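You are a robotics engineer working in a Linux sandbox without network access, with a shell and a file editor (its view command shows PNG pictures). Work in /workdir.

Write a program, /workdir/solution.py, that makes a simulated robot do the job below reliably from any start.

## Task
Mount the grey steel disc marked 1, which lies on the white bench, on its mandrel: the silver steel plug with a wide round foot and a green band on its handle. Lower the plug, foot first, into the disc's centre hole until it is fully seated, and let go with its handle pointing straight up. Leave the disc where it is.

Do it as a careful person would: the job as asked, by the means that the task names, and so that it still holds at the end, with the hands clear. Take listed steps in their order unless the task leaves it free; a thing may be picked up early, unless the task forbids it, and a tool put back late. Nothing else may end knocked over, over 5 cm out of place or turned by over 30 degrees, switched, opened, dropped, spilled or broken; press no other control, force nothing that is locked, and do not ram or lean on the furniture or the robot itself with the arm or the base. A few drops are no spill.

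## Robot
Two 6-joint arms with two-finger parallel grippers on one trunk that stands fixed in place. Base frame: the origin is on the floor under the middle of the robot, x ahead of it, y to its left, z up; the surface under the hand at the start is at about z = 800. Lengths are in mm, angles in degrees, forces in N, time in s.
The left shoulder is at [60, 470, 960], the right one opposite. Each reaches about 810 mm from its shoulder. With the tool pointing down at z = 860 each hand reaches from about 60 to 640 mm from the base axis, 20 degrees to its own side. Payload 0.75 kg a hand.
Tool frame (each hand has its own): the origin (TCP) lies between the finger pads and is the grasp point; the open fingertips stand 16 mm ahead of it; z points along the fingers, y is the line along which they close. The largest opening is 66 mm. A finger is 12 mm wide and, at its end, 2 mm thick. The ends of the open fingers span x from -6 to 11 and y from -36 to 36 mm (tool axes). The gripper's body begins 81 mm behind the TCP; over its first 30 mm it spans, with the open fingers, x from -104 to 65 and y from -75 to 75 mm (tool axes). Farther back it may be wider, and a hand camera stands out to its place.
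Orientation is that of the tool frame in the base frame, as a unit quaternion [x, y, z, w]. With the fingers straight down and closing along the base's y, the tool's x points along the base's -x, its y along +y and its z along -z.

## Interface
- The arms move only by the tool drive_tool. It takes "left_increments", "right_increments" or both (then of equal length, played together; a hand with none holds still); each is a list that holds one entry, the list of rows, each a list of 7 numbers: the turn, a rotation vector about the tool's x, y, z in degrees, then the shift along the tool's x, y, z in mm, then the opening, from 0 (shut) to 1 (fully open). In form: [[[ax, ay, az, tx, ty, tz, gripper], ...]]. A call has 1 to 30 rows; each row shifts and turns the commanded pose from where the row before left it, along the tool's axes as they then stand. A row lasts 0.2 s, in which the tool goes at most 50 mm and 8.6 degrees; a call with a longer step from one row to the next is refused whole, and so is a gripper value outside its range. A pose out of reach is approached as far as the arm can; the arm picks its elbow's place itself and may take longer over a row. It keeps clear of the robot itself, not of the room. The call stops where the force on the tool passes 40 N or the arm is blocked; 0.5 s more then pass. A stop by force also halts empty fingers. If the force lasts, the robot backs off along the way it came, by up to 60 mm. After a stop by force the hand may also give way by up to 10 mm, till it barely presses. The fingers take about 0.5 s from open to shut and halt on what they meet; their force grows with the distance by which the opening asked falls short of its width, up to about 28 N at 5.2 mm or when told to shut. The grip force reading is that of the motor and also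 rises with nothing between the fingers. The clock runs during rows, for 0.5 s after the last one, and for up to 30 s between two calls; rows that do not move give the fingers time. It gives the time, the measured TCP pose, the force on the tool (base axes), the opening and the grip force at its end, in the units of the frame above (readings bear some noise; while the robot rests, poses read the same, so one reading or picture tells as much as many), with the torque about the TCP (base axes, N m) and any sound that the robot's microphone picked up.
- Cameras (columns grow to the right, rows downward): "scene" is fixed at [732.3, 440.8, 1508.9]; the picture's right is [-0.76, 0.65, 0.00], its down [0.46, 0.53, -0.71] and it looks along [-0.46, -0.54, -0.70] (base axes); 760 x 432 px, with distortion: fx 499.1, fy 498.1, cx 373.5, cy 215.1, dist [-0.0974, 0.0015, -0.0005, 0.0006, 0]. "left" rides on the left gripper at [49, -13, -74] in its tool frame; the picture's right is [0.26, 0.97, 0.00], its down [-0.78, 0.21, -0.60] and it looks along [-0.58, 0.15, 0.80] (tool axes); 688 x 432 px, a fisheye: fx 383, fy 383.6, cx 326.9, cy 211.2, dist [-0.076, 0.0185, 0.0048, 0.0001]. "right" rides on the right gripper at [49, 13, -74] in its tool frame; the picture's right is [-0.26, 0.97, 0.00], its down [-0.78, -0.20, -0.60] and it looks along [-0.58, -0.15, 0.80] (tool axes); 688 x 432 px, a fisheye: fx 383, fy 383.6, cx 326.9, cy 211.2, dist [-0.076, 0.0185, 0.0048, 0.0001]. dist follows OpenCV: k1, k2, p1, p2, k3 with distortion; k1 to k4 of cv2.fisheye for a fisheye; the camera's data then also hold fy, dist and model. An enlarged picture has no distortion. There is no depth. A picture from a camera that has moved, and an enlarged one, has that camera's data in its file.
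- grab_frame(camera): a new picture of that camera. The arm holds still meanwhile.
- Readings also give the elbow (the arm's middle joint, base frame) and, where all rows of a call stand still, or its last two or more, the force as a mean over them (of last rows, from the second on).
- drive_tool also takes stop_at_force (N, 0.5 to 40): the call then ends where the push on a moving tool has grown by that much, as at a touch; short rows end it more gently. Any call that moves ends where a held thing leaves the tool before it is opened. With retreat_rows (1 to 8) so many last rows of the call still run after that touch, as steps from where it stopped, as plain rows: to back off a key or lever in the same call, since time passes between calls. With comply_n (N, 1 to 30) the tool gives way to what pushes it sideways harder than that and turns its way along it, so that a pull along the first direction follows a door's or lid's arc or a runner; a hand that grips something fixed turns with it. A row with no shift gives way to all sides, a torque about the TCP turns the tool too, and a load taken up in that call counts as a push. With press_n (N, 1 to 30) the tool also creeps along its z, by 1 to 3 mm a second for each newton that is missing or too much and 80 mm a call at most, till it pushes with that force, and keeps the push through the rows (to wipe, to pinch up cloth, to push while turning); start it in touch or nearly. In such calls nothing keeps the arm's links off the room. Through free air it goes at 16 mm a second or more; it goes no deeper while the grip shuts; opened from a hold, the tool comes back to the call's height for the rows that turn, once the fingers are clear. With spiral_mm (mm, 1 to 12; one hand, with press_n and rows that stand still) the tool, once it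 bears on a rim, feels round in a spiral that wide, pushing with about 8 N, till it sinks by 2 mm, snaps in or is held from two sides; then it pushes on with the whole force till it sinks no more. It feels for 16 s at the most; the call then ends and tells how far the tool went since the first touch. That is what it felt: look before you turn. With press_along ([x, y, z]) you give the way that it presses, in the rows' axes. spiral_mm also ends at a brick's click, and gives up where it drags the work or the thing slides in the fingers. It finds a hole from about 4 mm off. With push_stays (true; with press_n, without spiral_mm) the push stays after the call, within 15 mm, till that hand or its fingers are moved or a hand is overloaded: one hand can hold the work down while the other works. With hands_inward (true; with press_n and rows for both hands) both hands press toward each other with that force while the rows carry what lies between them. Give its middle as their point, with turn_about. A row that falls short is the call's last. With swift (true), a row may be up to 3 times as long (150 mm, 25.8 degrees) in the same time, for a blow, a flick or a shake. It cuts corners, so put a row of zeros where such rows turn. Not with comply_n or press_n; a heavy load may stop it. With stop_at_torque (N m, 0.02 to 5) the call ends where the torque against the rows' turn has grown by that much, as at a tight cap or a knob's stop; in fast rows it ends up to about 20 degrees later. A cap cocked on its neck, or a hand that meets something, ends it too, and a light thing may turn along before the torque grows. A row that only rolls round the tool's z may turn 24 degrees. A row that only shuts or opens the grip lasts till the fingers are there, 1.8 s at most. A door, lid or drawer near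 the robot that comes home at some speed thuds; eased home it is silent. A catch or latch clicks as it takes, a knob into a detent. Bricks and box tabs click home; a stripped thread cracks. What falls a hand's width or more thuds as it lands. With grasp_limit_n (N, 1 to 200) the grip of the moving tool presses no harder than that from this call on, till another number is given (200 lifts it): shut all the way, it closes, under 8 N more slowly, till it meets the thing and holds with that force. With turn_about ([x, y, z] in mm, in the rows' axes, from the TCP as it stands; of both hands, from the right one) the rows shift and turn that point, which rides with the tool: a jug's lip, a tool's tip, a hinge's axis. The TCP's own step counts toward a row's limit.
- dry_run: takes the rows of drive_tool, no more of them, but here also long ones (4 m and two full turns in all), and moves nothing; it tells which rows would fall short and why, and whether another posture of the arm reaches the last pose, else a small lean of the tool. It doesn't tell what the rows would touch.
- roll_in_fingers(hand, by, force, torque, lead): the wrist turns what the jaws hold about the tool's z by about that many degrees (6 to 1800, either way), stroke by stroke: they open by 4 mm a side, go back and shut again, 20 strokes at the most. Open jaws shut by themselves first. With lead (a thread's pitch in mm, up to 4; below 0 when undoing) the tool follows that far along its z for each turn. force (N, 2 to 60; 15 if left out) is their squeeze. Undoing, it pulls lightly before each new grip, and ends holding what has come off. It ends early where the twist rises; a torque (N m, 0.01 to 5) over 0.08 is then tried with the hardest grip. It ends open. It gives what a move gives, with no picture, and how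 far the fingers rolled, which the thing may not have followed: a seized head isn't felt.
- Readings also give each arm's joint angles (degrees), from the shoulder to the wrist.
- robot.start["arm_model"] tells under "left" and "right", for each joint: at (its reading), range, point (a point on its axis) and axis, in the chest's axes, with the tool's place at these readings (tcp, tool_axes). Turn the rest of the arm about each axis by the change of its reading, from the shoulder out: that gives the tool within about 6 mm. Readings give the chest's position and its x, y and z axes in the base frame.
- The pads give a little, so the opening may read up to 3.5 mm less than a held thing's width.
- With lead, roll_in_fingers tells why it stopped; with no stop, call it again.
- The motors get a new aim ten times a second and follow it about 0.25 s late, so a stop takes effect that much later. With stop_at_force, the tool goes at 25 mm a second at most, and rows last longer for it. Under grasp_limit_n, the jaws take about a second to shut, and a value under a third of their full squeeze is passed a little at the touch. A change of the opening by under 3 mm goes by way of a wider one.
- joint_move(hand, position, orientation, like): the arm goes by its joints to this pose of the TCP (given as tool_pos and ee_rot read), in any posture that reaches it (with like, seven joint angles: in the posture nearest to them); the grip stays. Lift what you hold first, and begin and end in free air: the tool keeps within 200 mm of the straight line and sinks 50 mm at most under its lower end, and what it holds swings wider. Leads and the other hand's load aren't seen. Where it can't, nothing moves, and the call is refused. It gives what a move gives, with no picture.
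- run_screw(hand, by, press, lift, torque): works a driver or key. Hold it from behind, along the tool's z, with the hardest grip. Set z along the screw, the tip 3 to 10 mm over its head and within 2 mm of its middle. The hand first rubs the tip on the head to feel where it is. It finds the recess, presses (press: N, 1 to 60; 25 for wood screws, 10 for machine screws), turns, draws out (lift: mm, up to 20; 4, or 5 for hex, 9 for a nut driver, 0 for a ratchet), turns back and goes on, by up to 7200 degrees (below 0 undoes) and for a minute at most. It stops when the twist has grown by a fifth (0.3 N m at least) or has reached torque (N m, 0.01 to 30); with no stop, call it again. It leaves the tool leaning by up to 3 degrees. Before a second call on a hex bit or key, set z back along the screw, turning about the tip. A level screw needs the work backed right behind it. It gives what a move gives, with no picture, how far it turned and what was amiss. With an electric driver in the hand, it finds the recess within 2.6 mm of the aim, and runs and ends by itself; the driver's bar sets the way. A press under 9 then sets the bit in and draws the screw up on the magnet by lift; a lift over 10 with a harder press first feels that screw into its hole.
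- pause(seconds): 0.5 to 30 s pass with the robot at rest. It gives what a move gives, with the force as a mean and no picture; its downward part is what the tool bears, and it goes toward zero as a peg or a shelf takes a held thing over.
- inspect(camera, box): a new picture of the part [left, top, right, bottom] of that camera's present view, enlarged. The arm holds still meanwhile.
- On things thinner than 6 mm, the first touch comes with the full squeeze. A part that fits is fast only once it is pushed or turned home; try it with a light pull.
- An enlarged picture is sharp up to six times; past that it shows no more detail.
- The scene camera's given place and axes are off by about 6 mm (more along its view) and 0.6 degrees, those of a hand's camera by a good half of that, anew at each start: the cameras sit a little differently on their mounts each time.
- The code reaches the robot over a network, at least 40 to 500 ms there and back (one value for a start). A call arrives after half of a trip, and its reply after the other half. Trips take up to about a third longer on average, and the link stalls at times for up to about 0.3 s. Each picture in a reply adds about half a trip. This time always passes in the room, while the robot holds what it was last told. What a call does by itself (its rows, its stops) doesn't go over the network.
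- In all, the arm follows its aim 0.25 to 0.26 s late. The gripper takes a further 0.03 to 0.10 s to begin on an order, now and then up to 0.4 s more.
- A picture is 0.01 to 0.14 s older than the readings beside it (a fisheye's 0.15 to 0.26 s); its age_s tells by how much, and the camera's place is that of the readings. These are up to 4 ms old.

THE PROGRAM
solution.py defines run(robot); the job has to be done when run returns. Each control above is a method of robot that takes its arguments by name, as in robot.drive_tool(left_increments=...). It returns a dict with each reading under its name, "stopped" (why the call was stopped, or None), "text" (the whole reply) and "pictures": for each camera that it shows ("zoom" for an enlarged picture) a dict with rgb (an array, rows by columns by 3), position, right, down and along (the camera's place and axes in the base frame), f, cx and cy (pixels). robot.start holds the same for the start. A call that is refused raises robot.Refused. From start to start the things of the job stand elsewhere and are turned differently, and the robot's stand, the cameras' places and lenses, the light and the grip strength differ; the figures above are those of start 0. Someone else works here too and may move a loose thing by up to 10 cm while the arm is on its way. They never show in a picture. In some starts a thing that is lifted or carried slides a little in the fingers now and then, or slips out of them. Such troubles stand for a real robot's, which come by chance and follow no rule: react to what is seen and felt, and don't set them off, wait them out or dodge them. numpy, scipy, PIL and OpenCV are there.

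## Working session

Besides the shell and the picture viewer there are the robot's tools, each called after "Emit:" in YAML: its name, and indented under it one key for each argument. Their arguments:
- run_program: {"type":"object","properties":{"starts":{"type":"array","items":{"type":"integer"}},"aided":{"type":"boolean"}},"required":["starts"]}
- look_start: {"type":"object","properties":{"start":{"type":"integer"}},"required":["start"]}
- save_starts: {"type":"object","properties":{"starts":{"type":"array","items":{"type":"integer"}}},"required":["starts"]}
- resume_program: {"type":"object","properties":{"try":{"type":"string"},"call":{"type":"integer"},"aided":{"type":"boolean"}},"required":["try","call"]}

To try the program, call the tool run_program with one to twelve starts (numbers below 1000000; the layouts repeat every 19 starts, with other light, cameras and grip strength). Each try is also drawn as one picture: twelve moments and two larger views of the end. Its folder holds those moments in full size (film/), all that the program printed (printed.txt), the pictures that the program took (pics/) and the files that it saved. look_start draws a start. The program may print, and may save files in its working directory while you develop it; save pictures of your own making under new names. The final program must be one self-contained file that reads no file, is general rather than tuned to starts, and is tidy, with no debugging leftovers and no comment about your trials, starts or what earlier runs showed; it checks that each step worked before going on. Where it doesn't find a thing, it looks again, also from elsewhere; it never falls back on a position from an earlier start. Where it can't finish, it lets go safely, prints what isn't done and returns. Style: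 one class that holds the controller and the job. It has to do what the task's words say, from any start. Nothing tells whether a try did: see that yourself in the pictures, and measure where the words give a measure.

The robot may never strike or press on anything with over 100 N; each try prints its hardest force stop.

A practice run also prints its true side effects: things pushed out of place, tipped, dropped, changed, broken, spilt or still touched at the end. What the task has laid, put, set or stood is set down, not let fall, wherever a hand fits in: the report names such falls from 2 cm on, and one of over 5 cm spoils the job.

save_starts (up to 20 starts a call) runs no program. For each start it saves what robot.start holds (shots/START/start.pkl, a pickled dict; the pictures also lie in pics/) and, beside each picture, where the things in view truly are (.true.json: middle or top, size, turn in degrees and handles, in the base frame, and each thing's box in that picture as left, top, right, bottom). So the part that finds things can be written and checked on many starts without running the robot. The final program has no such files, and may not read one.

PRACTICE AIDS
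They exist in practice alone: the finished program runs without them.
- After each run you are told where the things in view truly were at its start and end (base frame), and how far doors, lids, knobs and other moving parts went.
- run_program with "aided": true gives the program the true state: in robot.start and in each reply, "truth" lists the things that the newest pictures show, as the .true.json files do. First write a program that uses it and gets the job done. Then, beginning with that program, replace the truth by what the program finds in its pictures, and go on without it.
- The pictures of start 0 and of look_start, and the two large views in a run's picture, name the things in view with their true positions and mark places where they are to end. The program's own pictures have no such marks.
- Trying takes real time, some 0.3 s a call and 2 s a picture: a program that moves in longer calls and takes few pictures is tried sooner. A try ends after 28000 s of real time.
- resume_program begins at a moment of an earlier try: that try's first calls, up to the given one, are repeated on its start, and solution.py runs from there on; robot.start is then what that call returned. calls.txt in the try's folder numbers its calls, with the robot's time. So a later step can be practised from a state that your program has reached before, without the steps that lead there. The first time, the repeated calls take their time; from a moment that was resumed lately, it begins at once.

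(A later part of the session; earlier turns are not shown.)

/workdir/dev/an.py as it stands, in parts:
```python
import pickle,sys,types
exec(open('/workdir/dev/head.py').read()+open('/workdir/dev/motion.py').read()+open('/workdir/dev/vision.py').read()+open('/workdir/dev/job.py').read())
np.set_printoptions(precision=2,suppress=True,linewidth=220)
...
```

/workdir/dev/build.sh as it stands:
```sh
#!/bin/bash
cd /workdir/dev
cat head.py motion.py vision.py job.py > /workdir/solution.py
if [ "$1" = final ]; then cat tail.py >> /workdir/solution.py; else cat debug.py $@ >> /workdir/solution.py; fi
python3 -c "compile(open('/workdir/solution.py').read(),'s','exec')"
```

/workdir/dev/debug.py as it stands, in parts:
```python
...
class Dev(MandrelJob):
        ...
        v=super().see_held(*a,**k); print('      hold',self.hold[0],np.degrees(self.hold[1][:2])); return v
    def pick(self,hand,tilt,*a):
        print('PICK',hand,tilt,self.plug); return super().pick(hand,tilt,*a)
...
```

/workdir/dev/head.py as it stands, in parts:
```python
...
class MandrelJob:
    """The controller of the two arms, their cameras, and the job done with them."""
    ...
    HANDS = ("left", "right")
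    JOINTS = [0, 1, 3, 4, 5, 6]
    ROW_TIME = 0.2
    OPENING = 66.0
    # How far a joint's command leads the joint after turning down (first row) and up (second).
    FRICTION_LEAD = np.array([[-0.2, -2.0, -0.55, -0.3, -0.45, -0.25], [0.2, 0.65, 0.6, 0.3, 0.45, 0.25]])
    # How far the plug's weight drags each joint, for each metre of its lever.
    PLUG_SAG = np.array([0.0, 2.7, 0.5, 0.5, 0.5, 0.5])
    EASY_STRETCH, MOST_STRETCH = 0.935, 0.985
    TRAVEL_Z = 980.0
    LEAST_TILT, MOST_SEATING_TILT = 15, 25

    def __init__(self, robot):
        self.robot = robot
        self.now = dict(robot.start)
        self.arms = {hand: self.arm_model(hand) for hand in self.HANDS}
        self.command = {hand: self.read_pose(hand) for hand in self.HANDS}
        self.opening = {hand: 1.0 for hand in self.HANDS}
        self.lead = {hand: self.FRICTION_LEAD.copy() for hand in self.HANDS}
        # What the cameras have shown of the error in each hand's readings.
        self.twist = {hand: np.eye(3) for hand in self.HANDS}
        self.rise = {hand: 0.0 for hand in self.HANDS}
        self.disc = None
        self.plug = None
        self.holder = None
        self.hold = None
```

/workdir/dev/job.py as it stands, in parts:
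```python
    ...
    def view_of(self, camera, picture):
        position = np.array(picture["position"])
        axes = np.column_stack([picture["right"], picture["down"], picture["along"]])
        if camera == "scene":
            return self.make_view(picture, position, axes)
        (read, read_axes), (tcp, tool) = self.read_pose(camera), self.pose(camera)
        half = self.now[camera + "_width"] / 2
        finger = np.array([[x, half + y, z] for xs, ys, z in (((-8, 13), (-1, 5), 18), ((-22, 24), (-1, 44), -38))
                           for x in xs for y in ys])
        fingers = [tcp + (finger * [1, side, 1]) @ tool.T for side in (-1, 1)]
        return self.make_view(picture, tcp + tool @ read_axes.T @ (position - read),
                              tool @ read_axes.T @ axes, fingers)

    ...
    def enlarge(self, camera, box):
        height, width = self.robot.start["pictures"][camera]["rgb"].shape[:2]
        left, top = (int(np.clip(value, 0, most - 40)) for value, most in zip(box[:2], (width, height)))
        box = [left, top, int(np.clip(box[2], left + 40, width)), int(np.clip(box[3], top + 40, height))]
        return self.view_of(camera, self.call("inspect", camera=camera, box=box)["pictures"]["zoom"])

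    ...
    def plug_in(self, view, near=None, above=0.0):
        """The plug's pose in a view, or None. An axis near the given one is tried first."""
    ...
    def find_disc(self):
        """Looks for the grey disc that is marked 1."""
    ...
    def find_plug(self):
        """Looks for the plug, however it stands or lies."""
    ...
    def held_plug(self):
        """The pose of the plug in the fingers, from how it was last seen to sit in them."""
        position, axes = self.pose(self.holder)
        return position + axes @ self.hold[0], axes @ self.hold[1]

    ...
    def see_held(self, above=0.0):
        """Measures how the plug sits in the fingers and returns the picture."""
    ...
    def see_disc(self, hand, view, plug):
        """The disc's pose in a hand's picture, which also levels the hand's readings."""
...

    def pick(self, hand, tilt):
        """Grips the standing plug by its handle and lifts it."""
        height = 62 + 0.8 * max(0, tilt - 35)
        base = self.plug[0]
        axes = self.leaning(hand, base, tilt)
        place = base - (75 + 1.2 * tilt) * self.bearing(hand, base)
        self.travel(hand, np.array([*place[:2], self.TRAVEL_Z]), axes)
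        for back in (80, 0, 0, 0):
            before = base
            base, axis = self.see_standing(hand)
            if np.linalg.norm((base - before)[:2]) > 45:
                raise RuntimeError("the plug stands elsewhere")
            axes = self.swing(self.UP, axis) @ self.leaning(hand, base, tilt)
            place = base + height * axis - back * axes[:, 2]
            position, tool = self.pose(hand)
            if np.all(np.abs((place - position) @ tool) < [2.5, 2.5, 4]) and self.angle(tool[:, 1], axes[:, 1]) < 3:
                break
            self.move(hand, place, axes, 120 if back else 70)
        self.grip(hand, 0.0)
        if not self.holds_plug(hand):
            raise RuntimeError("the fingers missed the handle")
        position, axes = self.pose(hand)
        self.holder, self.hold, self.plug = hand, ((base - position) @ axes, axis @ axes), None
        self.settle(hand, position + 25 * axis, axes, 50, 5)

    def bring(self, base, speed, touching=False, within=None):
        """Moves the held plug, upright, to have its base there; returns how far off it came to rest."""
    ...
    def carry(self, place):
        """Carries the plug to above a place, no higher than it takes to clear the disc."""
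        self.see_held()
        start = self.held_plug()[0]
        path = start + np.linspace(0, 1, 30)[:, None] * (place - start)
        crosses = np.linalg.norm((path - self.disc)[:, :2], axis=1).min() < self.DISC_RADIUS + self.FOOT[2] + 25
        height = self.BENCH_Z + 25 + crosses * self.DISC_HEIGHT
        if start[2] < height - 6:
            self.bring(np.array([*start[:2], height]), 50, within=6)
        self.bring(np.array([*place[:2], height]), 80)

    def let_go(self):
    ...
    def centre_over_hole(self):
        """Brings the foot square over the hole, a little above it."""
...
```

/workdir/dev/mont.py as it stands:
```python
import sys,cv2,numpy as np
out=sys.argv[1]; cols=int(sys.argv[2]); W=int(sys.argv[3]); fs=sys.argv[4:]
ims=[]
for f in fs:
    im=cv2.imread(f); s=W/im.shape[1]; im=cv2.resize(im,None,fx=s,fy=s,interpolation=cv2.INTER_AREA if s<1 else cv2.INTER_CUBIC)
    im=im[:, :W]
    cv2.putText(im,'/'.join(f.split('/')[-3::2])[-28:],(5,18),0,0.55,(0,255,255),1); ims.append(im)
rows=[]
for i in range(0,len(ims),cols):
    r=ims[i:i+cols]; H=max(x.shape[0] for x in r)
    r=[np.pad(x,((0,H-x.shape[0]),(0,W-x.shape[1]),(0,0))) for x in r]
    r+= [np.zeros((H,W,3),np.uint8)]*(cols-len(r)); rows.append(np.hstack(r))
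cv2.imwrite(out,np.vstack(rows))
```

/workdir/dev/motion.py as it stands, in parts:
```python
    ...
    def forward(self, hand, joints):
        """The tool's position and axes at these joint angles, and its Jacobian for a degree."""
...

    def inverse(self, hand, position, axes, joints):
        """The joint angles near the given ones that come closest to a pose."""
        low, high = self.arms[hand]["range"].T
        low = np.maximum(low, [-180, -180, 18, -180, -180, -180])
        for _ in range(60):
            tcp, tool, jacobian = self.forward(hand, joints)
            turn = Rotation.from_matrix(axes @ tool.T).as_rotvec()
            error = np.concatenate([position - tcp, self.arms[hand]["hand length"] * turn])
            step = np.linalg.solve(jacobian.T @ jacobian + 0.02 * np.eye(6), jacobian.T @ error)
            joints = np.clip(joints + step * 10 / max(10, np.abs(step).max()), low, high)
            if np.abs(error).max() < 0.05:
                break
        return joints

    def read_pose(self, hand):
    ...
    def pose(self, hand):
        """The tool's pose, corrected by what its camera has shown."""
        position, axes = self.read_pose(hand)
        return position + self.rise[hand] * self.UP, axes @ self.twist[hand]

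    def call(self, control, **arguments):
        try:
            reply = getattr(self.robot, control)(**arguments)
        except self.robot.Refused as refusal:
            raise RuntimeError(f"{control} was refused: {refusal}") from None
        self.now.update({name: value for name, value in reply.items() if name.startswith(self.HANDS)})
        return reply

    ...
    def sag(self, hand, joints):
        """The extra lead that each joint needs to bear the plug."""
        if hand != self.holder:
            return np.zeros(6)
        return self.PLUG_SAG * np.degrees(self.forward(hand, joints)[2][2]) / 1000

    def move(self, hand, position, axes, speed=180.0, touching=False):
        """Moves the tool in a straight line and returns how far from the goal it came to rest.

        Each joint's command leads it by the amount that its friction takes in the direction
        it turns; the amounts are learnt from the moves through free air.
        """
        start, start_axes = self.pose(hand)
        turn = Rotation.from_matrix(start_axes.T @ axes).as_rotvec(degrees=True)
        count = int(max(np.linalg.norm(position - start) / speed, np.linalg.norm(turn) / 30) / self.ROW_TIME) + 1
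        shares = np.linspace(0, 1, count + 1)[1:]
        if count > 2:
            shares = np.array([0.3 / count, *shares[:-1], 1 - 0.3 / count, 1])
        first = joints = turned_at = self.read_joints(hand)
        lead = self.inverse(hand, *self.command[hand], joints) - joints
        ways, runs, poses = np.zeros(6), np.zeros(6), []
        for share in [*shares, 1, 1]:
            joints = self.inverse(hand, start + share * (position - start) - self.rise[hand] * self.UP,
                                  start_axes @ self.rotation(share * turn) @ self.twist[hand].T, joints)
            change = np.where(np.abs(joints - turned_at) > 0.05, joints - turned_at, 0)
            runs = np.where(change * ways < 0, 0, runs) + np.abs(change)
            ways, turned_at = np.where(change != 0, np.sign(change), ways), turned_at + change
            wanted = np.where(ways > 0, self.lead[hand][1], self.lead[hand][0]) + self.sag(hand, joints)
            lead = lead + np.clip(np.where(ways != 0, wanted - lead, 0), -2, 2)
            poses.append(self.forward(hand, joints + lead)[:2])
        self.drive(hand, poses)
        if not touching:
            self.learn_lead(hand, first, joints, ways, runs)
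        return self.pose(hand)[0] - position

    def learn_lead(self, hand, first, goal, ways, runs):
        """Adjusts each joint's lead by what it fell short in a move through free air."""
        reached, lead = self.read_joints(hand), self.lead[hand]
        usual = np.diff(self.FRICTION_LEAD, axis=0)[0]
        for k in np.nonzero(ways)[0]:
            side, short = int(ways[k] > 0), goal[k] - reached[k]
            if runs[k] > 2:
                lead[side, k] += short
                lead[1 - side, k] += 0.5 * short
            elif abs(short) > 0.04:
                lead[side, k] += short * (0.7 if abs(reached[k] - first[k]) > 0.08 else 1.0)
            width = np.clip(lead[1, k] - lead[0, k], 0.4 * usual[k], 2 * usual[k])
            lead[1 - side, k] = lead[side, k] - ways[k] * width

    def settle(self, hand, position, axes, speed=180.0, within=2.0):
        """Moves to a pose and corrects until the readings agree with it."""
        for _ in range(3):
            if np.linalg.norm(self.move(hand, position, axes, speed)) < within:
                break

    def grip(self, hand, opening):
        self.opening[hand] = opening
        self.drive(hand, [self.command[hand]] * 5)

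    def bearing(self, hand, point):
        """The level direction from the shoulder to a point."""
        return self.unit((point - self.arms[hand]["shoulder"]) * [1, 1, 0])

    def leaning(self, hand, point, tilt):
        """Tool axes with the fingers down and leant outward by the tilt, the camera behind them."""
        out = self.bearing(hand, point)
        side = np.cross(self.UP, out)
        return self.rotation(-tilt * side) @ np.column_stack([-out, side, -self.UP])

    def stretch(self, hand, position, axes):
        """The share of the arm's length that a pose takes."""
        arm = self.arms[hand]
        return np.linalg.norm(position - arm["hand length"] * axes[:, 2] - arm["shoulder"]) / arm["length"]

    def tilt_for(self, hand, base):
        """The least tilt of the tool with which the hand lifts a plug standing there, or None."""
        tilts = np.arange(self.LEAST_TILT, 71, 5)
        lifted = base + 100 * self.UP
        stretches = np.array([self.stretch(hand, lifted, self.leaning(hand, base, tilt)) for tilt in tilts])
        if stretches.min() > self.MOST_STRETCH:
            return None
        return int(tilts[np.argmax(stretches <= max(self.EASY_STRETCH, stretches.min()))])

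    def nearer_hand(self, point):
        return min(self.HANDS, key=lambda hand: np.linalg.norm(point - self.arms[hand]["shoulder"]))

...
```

```bash
cd /workdir; python3 dev/mont.py /tmp/m.png 2 688 runs/004_start2/v19_c44.jpg runs/004_start2/v20_c47.jpg runs/004_start2/v05_c11.jpg runs/005_start6/v05_c11.jpg; tail -40 runs/004_start2/printed.txt | cut -c1-220
```

```text
   plug v18_c42.jpg (array([560.8, 249.9, 824.9]), array([-0.1,  0.3]), '96/0.92') bore=[558.0, 246.0, 883.0]/1 stee=[558.0, 245.0, 809.0]/0 cpu 0.1 
      hold [16.   5.2 61.5] [-13.5  -0.1]
   disc v18_c42.jpg [(array([559.7, 251.1, 799.5]), array([0.2, 0.1]), '78/0.93')] 
      REL [ 1.1 -1.2 25.4] [-0.3  0.2]
 c43 t=55.5 mv l [558.7 246.2 888.5] d=1 err [-0.7  0.6  0.4] [0.  0.2 0. ] lead [-0.1 -2.8 -1.  -0.8  0.1  0.3] q3,5=75,58 F[3.8, -2.6, -16.2] w23.6 
   plug v19_c44.jpg (array([559.3, 251.8, 825.7]), array([ 0.2, -0. ]), '96/0.91') bore=[557.0, 247.0, 883.0]/1 stee=[558.0, 245.0, 809.0]/0 cpu 0.1 
      hold [15.6  5.2 61.2] [-13.5  -0.1]
   disc v19_c44.jpg [(array([560.2, 251. , 800.1]), array([-0.3, -0.1]), '66/0.90')] 
      REL [-0.7  0.8 25.6] [0.5 0.1]
 c45 t=58.8 mv l [558.2 245.9 867.2] d=22 err [ 1.9 -1.7  7.4] [-0.2 -0.7 -0.1] lead [ 0.   0.5  0.3 -0.9 -0.4  0.5] q3,5=76,55 F[1.4, -0.9, 4.7] w23.6 T
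 c46 t=61.8 mv l [558.2 245.9 847.2] d=28 err [ 4.1 -2.7 24.2] [-1.  -1.9  0.2] lead [-0.1  2.3  0.3 -1.  -0.7  0.3] q3,5=77,52 F[-7.6, 2.6, 19.0] w23.6 T
   plug v20_c47.jpg None bore=[560.0, 244.0, 867.0]/3 stee=[558.0, 245.0, 809.0]/0 cpu 0.4 [(49, 0.94), (49, 0.94)]
Trouble: the plug is not to be seen in the fingers.
   plug v21_c48.jpg (array([560.3, 249.9, 809.6]), array([ 3.6, -2. ]), '111/0.88') bore=[561.0, 244.0, 867.0]/3 stee=[558.0, 245.0, 809.0]/0 cpu 0.1 
      hold [21.4  5.3 58.2] [-19.5  -0.4]
Trouble: stopped in row 5 (left hand): the force on the tool passed its limit at 40 N (the readings are from after the stop); the commanded pose is now the measured one.
   plug v22_c50.jpg (array([559.7, 249.7, 809.6]), array([ 3.4, -1. ]), '109/0.86') bore=[560.0, 245.0, 867.0]/3 stee=[558.0, 245.0, 809.0]/0 cpu 0.1 
      hold [21.9  5.1 58. ] [-20.1   0. ]
Trouble: stopped in row 4 (left hand): the force on the tool passed its limit at 40 N (the readings are from after the stop); the commanded pose is now the measured one.
   plug v23_c52.jpg (array([559.9, 249.7, 809.7]), array([ 2.7, -1.4]), '107/0.84') bore=[560.0, 244.0, 867.0]/2 stee=[558.0, 245.0, 809.0]/0 cpu 0.1 
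      hold [21.8  5.  58.1] [-19.9   0.1]
Trouble: stopped in row 4 (left hand): the force on the tool passed its limit at 40 N (the readings are from after the stop); the commanded pose is now the measured one.
   plug v24_c54.jpg (array([559.9, 249.5, 809.6]), array([ 2.2, -1.2]), '109/0.86') bore=[559.0, 244.0, 867.0]/2 stee=[558.0, 245.0, 809.0]/0 cpu 0.1 
      hold [21.7  4.8 58. ] [-19.7   0.1]
 c55 t=71.9 mv l [558.3 244.9 904.9] d=34 err [-1.6  2.3 -0.7] [0.5 0.1 0. ] lead [-0.1 -2.6 -0.7 -0.2  0.2  0. ] q3,5=82,50 F[18.3, -9.3, -12.2] w23.6 
 c56 t=73.2 mv l [558.  246.2 904.9] d=2 err [0.1 1.  0.3] [ 0.3 -0.1 -0. ] lead [-0.1  0.2 -1.1  0.1 -0.2 -0.1] q3,5=82,50 F[-11.8, 4.3, -4.9] w23.6 
   plug v25_c57.jpg (array([561.4, 251.6, 843.2]), array([-2.2,  1. ]), '100/0.92') bore=[556.0, 249.0, 901.0]/3 stee=[558.0, 245.0, 809.0]/0 cpu 0.1 
      hold [20.3  4.9 58.6] [-17.3   0.3]
   disc v25_c57.jpg [(array([559.5, 250.3, 799.5]), array([0.3, 0.2]), '96/0.89')] 
      REL [ 1.6  1.2 43.7] [-2.5  0.8]
 c58 t=75.9 mv l [559.2 245.1 887. ] d=19 err [-1.8  1.6 -1.4] [ 0.2  0.3 -0. ] lead [-0.1  0.3 -1.5  0.   0.1 -0. ] q3,5=80,52 F[-20.8, 9.6, -7.2] w23.6 
 c59 t=77.2 mv l [559.2 245.1 887. ] d=3 err [ 0.8  0.5 -0.6] [-0.1 -0.2  0.4] lead [ 0.2  0.3 -1.7  0.1  0.2 -0. ] q3,5=79,51 F[-18.2, 9.5, -5.4] w23.6 
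   plug v26_c60.jpg (array([561.2, 250.5, 824.7]), array([-0. ,  0.1]), '95/0.90') bore=[558.0, 246.0, 882.0]/1 stee=[558.0, 245.0, 809.0]/0 cpu 0.1 
      hold [19.8  4.6 58.5] [-17.5   0.4]
   disc v26_c60.jpg [(array([560.3, 250.5, 800.5]), array([-0. , -0.1]), '74/0.91')] 
      REL [ 1.  -0.  24.2] [-0.   0.1]
 c61 t=80.5 mv l [559.  245.5 865.7] d=20 err [ 1.8 -2.  12.7] [ 0.2 -1.  -0.5] lead [-0.1  1.4 -0.2 -0.3 -0.7  0.1] q3,5=80,49 F[1.9, -2.2, 14.1] w23.6 T
   plug v27_c62.jpg None bore=[559.0, 244.0, 875.0]/2 stee=[558.0, 245.0, 809.0]/0 cpu 0.3 [(48, 0.92), (48, 0.92)]
Trouble: the plug is not to be seen in the fingers.
Not done: the plug is not seated in the disc.
```

View /tmp/m.png

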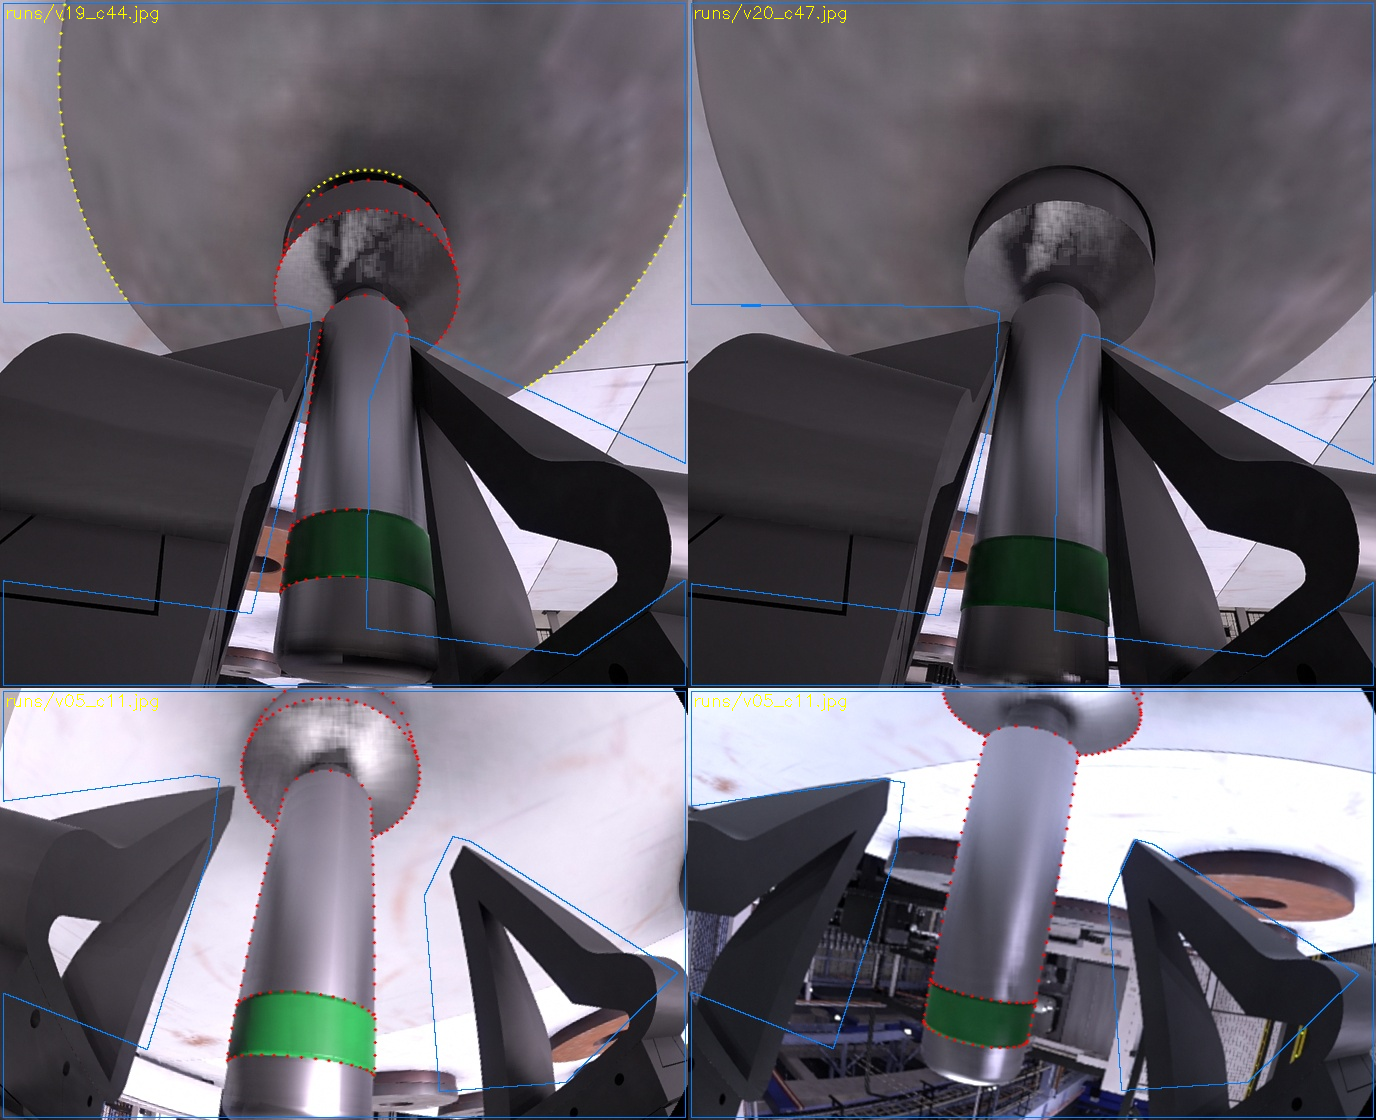

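```bash
cd /workdir; cat > /tmp/tab.py <<'E'
import sys; sys.argv=['x']
src=open('/workdir/dev/an.py').read().split("if __name__")[0]; exec(src)
st=pickle.load(open('/workdir/shots/0/start.pkl','rb'))
M=MandrelJob(types.SimpleNamespace(start=st)); h='left'; sh=M.arms[h]['shoulder']
for H in (62,85):
  for r in (430,500,540,565,590,620,650,700,740):
    line=f'H{H} r{r}: '
    for tilt in (15,25,35,45,55,65):
        p=np.array([60+r*0.8,470-r*0.6,800+H]); ax=M.leaning(h,p,tilt)
        if M.stretch(h,p,ax)>0.985: line+='   ---------------------    |'; continue
        q=M.inverse(h,p,ax,np.array([37,30,80,0,50,0.])); Jm=np.degrees(M.forward(h,q)[2])
        rt=-Jm[2,1]; re=rt+Jm[2,2]; rw=rt+Jm[2,4]
        w=Jm[:3]+np.cross(Jm[3:].T/M.arms[h]['hand length'],-M.arms[h]['hand length']*ax[:,2]).T
        F=lambda t2,t3: np.linalg.norm(np.linalg.solve(w[:,:3].T/1000,[0,t2,t3]))
        line+=f' {q[1]:3.0f} {q[2]:3.0f} {q[4]:3.0f} b{(re+rw+rt)/3:3.0f} F{F(-8,.6):2.0f}/{F(-4.2,2):2.0f}/{F(-1,-4.4):2.0f}|'
    print(line)
E
python3 /tmp/tab.py
```

```text
H62 r430:   15 111  39 b315 F28/21/17|  12 119  24 b299 F29/20/16|  10 127   8 b285 F30/20/16|  10 134  -9 b277 F32/21/15|  12 139 -26 b273 F34/22/15|  17 143 -45 b275 F36/22/15|
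H62 r500:   26  93  46 b378 F29/22/20|  22 102  30 b362 F28/21/18|  20 111  14 b348 F28/21/17|  19 118  -2 b338 F29/20/16|  21 124 -19 b332 F30/20/16|  24 128 -36 b332 F30/20/16|
H62 r540:   33  81  51 b414 F31/25/23|  29  92  35 b397 F29/23/20|  26 101  19 b383 F28/21/18|  25 108   2 b373 F28/21/17|  25 114 -15 b366 F28/20/17|  28 119 -31 b364 F29/20/16|
H62 r565:   38  72  55 b437 F33/28/25|  33  84  38 b420 F30/24/22|  30  94  22 b405 F29/22/20|  28 102   5 b394 F28/21/18|  29 108 -12 b387 F28/21/17|  31 113 -28 b385 F28/20/17|
H62 r590:   43  62  59 b459 F38/32/30|  38  76  42 b442 F32/26/24|  34  86  25 b427 F30/24/21|  32  95   8 b416 F29/22/19|  32 102  -9 b408 F28/21/18|  34 106 -25 b405 F28/21/18|
H62 r620:   51  47  66 b487 F51/44/42|  44  64  47 b469 F37/31/29|  39  77  29 b453 F32/26/24|  37  86  12 b442 F30/24/21|  36  93  -4 b434 F29/22/20|  38  98 -21 b430 F28/22/19|
H62 r650:    ---------------------    |  51  50  54 b496 F47/41/39|  45  65  35 b480 F36/31/28|  42  76  17 b468 F32/26/24|  41  84   0 b459 F30/24/22|  42  90 -16 b454 F29/23/20|
H62 r700:    ---------------------    |   ---------------------    |  59  38  48 b524 F66/58/55|  52  56  27 b511 F42/36/34|  50  67   9 b501 F36/30/28|  50  73  -8 b495 F33/27/25|
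H62 r740:    ---------------------    |   ---------------------    |   ---------------------    |   ---------------------    |  59  47  19 b535 F51/44/42|  58  57   1 b528 F42/36/33|
H85 r430:   13 110  43 b311 F28/21/17|   9 118  28 b294 F29/20/16|   7 126  13 b280 F30/20/16|   6 133  -4 b270 F32/21/15|   8 138 -21 b265 F34/21/15|  12 143 -40 b267 F36/22/15|
H85 r500:   24  91  49 b375 F29/23/20|  20 101  34 b358 F28/21/18|  17 110  18 b344 F28/21/17|  16 117   2 b333 F29/20/16|  17 123 -15 b327 F30/20/16|  20 128 -32 b325 F30/20/16|
H85 r540:   32  79  54 b412 F31/25/23|  27  90  38 b394 F29/23/20|  23 100  22 b380 F28/22/19|  22 108   6 b368 F28/21/18|  22 114 -11 b361 F28/20/17|  24 119 -28 b359 F29/20/16|
H85 r565:   37  70  58 b435 F34/28/26|  31  83  41 b417 F30/25/22|  27  93  25 b402 F29/23/20|  25 101   8 b390 F28/21/18|  25 108  -8 b383 F28/21/17|  27 113 -25 b380 F28/20/17|
H85 r590:   42  60  63 b458 F39/33/31|  36  74  45 b440 F33/27/25|  32  85  28 b424 F30/24/22|  29  94  11 b412 F29/22/20|  29 101  -5 b405 F28/21/18|  31 106 -22 b401 F28/21/18|
H85 r620:   51  45  70 b486 F54/47/45|  42  63  50 b467 F38/32/30|  37  75  33 b451 F32/27/24|  34  85  15 b439 F30/24/21|  33  93  -1 b430 F29/22/20|  34  98 -18 b426 F28/22/19|
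H85 r650:    ---------------------    |  50  48  57 b495 F50/44/41|  43  64  38 b478 F37/31/29|  40  75  20 b465 F32/27/24|  38  84   3 b456 F30/24/22|  39  90 -14 b451 F29/23/20|
H85 r700:    ---------------------    |   ---------------------    |  58  36  51 b524 F72/64/61|  50  55  30 b509 F43/37/35|  47  66  12 b499 F36/30/28|  47  73  -5 b493 F33/27/25|
H85 r740:    ---------------------    |   ---------------------    |   ---------------------    |   ---------------------    |  57  46  21 b534 F52/45/43|  55  57   3 b526 F42/36/33|
```

```bash
cd /workdir; cp -r dev dev_v1; python3 - <<'E'
import re
def sub(f,a,b,n=1):
    s=open(f).read(); assert s.count(a)>=1,(f,a); open(f,'w').write(s.replace(a,b) if n==0 else s.replace(a,b,n))
sub('dev/head.py','''    EASY_STRETCH, MOST_STRETCH = 0.935, 0.985
    TRAVEL_Z = 980.0
    LEAST_TILT, MOST_SEATING_TILT = 15, 25
''','''    # The shoulder raises the plug only while elbow, wrist and tool stand out no farther on average.
    MOST_LEVER = 422.0
    EASY_STRETCH, MOST_STRETCH = 0.90, 0.975
    TRAVEL_Z = 980.0
    LEAST_TILT, MOST_SEATING_TILT = 20, 35
''')
sub('dev/head.py','''        self.hold = None
''','''        self.hold = None
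        self.borne = 0.0
        self.most_lever = self.MOST_LEVER
''')
sub('dev/motion.py','''    def inverse(self, hand, position, axes, joints):
        """The joint angles near the given ones that come closest to a pose."""
        low, high = self.arms[hand]["range"].T
        low = np.maximum(low, [-180, -180, 18, -180, -180, -180])
        for _ in range(60):
            tcp, tool, jacobian = self.forward(hand, joints)
            turn = Rotation.from_matrix(axes @ tool.T).as_rotvec()
            error = np.concatenate([position - tcp, self.arms[hand]["hand length"] * turn])
            step = np.linalg.solve(jacobian.T @ jacobian + 0.02 * np.eye(6), jacobian.T @ error)
            joints = np.clip(joints + step * 10 / max(10, np.abs(step).max()), low, high)
            if np.abs(error).max() < 0.05:
                break
        return joints
''','''    def inverse(self, hand, position, axes, joints, calm=False):
        """The joint angles near the given ones that come closest to a pose.

        When calm, the forearm gives up some of the tool's lean rather than roll round a straight wrist.
        """
        low, high = self.arms[hand]["range"].T
        low = np.maximum(low, [-180, -180, 18, -180, -180, -180])
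        weights = np.array([1, 1, 1, 0.2, 0.2, 0.2])
        for _ in range(60):
            tcp, tool, jacobian = self.forward(hand, joints)
            turn = Rotation.from_matrix(axes @ tool.T).as_rotvec()
            error = weights * np.concatenate([position - tcp, self.arms[hand]["hand length"] * turn])
            jacobian = weights[:, None] * jacobian
            stiff = calm * 0.03 * np.exp(-(joints[4] / 15) ** 2) * np.eye(6)[3]
            step = np.linalg.solve(jacobian.T @ jacobian + np.diag(0.002 + stiff),
                                   jacobian.T @ error - stiff * joints)
            joints = np.clip(joints + step * 10 / max(10, np.abs(step).max()), low, high)
            if np.abs(step).max() < 0.005:
                break
        return joints
''')
sub('dev/motion.py','''        if hand != self.holder:
            return np.zeros(6)
        return self.PLUG_SAG * np.degrees(self.forward(hand, joints)[2][2]) / 1000
''','''        share = self.borne * (hand == self.holder)
        return share * self.PLUG_SAG * np.degrees(self.forward(hand, joints)[2][2]) / 1000
''')
sub('dev/motion.py','''@ self.twist[hand].T, joints)''','''@ self.twist[hand].T, joints, True)''')
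sub('dev/motion.py','''np.where(ways != 0, wanted - lead, 0), -2, 2)''','''np.where(ways != 0, wanted - lead, 0), -1.5, 1.5)''')
sub('dev/motion.py','''            lead[1 - side, k] = lead[side, k] - ways[k] * width
''','''            lead[1 - side, k] = lead[side, k] - ways[k] * width
        self.lead[hand] = np.clip(lead, self.FRICTION_LEAD - 0.7, self.FRICTION_LEAD + 0.7)
''')
s=open('dev/motion.py').read()
a=s.index('    def tilt_for('); b=s.index('    def nearer_hand')
s=s[:a]+'''    def lever(self, hand, base, tilt):
        """How far elbow, wrist and tool stand out from the shoulder on average when holding a plug there."""
        joints = self.inverse(hand, base + 62 * self.UP, self.leaning(hand, base, tilt),
                              self.arms[hand]["at"] * [1, 1, 1, 0, 0.5, 0], True)
        shoulder, elbow, wrist = -np.degrees(self.forward(hand, joints)[2][2, [1, 2, 4]])
        return shoulder - (elbow + wrist) / 3

    def tilt_for(self, hand, base):
        """The least tilt of the tool with which the hand reaches a plug there with ease, or None."""
        tilts = np.arange(self.LEAST_TILT, 61, 5)
        held = base + 62 * self.UP
        stretches = np.array([self.stretch(hand, held, self.leaning(hand, base, tilt)) for tilt in tilts])
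        if stretches.min() > self.MOST_STRETCH:
            return None
        return int(tilts[np.argmax(stretches <= max(self.EASY_STRETCH, stretches.min()))])

    def lifting_tilt(self, hand, base):
        """The least tilt of the tool with which the hand can lift a plug there, or None."""
        return next((tilt for tilt in range(self.LEAST_TILT, self.MOST_SEATING_TILT + 1, 5)
                     if self.lever(hand, base, tilt) <= self.most_lever), None)

'''+s[b:]
open('dev/motion.py','w').write(s)
sub('dev/job.py','''(((-8, 13), (-1, 5), 18), ((-22, 24), (-1, 44), -38))''','''(((-8, 13), (6, 8), 18), ((-22, 24), (8, 44), -38))''')
sub('dev/job.py','''    def pick(self, hand, tilt):
        """Grips the standing plug by its handle and lifts it."""
        height = 62 + 0.8 * max(0, tilt - 35)
''','''    def pick(self, hand, tilt, height=62):
        """Grips the standing plug by its handle at this height."""
''')
sub('dev/job.py','''        self.settle(hand, position + 25 * axis, axes, 50, 5)
''','''        self.borne = 0.0
''')
sub('dev/job.py','''        self.see_held()
        start = self.held_plug()[0]
''','''        self.borne = 1.0
        start = self.held_plug()[0]
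''')
sub('dev/job.py','''within=6)
''','''within=6)
        self.see_held()
''')
sub('dev/debug.py','''    def pick(self,hand,tilt,*a):''','''    def pick(self,hand,tilt,*a):''')
E
cat > dev/exp2.py <<'E'
class Exp(Dev):
    def peek(self,hand,tag):
        view=self.enlarge(hand,[90,0,570,330]); plug=self.plug_in(view,above=19)
        print('   ^^',tag); d=plug and self.see_disc(hand,view,plug)
        return plug
    def run(self):
        self.find_disc(); self.find_plug(); h='left'
        self.pick(h,25); self.carry(self.disc)
        out=self.bearing(h,self.disc); side=np.cross(self.UP,out)
        for a,b in ((0,0),(2.5,0),(-2.5,0),(0,2.5),(4.5,0),(0,-4.5),(-4.5,0)):
            print('=== OFFSET',a,b)
            self.centre_over_hole()
            off=a*out+b*side
            if a or b:
                self.bring(self.disc+off+25*self.UP,30,within=1.0); self.see_disc(h,self.see_held(above=5),self.held_plug())
            self.bring(self.disc+off+3*self.UP,20,touching=True)
            self.peek(h,'lowered')
            self.grip(h,1.0); self.holder=None
            self.call('pause',seconds=1)
            plug=self.peek(h,'opened')
            self.grip(h,0.0); p,ax=self.pose(h); self.holder=h; self.hold=((plug[0]-p)@ax,plug[1]@ax); self.borne=1.0
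            self.see_held(above=19)
            base=self.held_plug()[0]
            self.bring(np.array([*base[:2],828]),25,touching=True)
def run(robot):
    job=Exp(robot)
    try: job.run()
    finally: pickle.dump((robot.start,job.log,job.moves),open('log.pkl','wb'))
E
dev/build.sh exp2.py; cat > /tmp/t.py <<'E'
import sys; sys.argv=['x']
src=open('/workdir/dev/an.py').read().split("if __name__")[0]; exec(src)
st=pickle.load(open('/workdir/shots/0/start.pkl','rb'))
M=MandrelJob(types.SimpleNamespace(start=st))
import time
for h,sg in (('left',1),('right',-1)):
  for r in (430,500,540,565,590,620,650,700,740):
    p=np.array([60+r*0.8,sg*(470-r*0.6),800]); t=time.time(); print(h,r,[round(M.lever(h,p,t)) for t in (15,25,35)],M.lifting_tilt(h,p),M.tilt_for(h,p),round(time.time()-t,3))
E
python3 /tmp/t.py
```

```text
left 430 [315, 299, 285] 20 20 0.011
left 500 [378, 362, 348] 20 20 0.007
left 540 [414, 397, 383] 20 20 0.007
left 565 [437, 420, 405] 25 20 0.009
left 590 [459, 442, 427] None 20 0.011
left 620 [487, 469, 453] None 25 0.012
left 650 [514, 496, 480] None 35 0.025
left 700 [465, 513, 524] None 55 0.059
left 740 [465, 465, 520] None 60 0.086
right 430 [315, 299, 286] 20 20 0.009
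right 500 [379, 362, 348] 20 20 0.008
right 540 [414, 398, 383] 20 20 0.008
right 565 [437, 420, 405] 25 20 0.01
right 590 [459, 442, 427] None 20 0.015
right 620 [487, 469, 454] None 25 0.014
right 650 [514, 496, 480] None 35 0.028
right 700 [465, 512, 525] None 55 0.069
right 740 [465, 465, 519] None 60 0.09
```

Emit:
run_program:
  starts: [1]
  aided: true

```text
start 1: the program crashed; ended at 68 s after 51 calls; force stops 0; side effects: none; picture: runs/006_start1/film.png
truly, at the start (base frame, mm): bore plug middle [407.0, 35.0, 857.0], turned -157.0 degrees; bore of disc one top [452.0, 293.0, 800.0], turned -141.0 degrees; steel disc middle [452.0, 293.0, 809.0], turned -108.0 degrees
truly, at the end (base frame, mm): bore plug middle [412.0, 310.0, 832.0], turned -113.0 degrees; bore of disc one top [452.0, 293.0, 800.0], turned -141.0 degrees; steel disc middle [452.0, 293.0, 809.0], turned -108.0 degrees; lot card middle [380.0, -580.0, 800.0]; ink pad middle [500.0, -590.0, 808.0], turned 0.0 degrees; demagnetiser switch middle [610.0, -561.0, 839.0], turned to 8.0 degrees (shut 8.0, open -8.0); lot card middle [380.0, -740.0, 801.0]
truly, parts that move: demagnetiser switch turns from 8 (shut) to -8 (open) degrees: 8 at the start, 8 to 8 on the way, 8 at the end
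.8] [ 0.2 -0.1 -0.1] lead [ 0.2  0.2  0.3 -0.6 -0.9  0.8] q3,5=116,30 F[1.7, -0.4, 0.8] w23.2 
   plug v17_c41.jpg (array([449.7, 293.9, 825.9]), array([-0.1, -0.3]), '138/0.90') bore=[452.0, 294.0, 883.0]/0 stee=[452.0, 293.0, 809.0]/0 cpu 0.1 
      hold [35.6 -4.  60.9] [-24.8  -0.4]
   disc v17_c41.jpg [(array([449.1, 293.8, 800. ]), array([0.1, 0. ]), '87/0.89')] 
      REL [ 0.5  0.  25.9] [-0.2 -0.3]
 c42 t=56.2 mv l [458.7 294.6 895.3] d=2 err [-0.6 -0.9 -1.2] [-0.1  0.2 -0.1] lead [-0.  -0.  -0.7 -0.4 -0.3  0.2] q3,5=116,31 F[-15.6, 5.3, -6.1] w23.2 
 c43 t=57.5 mv l [458.7 294.6 895.3] d=2 err [ 1.3 -0.2  1.4] [-0.2 -0.3  0.3] lead [ 0.1 -2.4 -0.6 -0.8 -0.6  0.7] q3,5=116,30 F[5.7, -2.5, -15.0] w23.2 
 c44 t=58.8 mv l [458.7 294.6 895.3] d=2 err [-0.2  0.9 -0.6] [ 0.4 -0.1 -0.4] lead [ 0.1  0.   0.2 -0.4 -0.2  0.4] q3,5=116,30 F[0.3, -1.2, -1.1] w23.2 
   plug v18_c45.jpg (array([451.6, 294.1, 824.7]), array([-0.2, -0.3]), '139/0.90') bore=[453.0, 294.0, 882.0]/0 stee=[452.0, 293.0, 809.0]/0 cpu 0.1 
      hold [35.4 -4.2 60.7] [-24.7  -0.2]
   disc v18_c45.jpg [(array([449.3, 293.6, 800.3]), array([-0.1, -0.1]), '87/0.89')] 
      REL [ 2.3  0.6 24.4] [-0.1 -0.2]
 c46 t=62.0 mv l [458.6 294.2 873. ] d=21 err [ 6.4 -2.1 15.2] [-0.9 -2.   0.3] lead [ 0.3  1.5  0.8 -0.2 -0.6  0.1] q3,5=116,27 F[0.2, 2.4, 18.3] w23.2 T
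   plug v19_c47.jpg (array([457.9, 290.5, 818. ]), array([ 0.3, -0.3]), '136/0.93') bore=[460.0, 290.0, 876.0]/0 stee=[452.0, 293.0, 809.0]/0 cpu 0.1 
   ^^ lowered
   disc v19_c47.jpg [(array([449.4, 293. , 799.9]), array([ 0. , -0.3]), '83/0.80')] 
      REL [ 8.5 -2.4 18.1] [0.3 0. ]
 c48 grip left 1.0 65.8 0.1 [461.4 292.1 878.4] twist [-1.7 -1.4  0.7] 4.7
   plug v20_c50.jpg None bore=[412.0, 310.0, 832.0]/85 stee=[452.0, 293.0, 809.0]/0 cpu 0.0 []
   ^^ opened
 c51 grip left 0.0 0.0 22.4 [460.7 291.7 877.4] twist [-1.7 -1.4  0.7] 4.7
Traceback (most recent call last):
  File "solution.py", line 1011, in run
    try: job.run()
         ~~~~~~~^^
  File "solution.py", line 1005, in run
    self.grip(h,0.0); p,ax=self.pose(h); self.holder=h; self.hold=((plug[0]-p)@ax,plug[1]@ax); self.borne=1.0
                                                                    ~~~~^^^
TypeError: 'NoneType' object is not subscriptable
```

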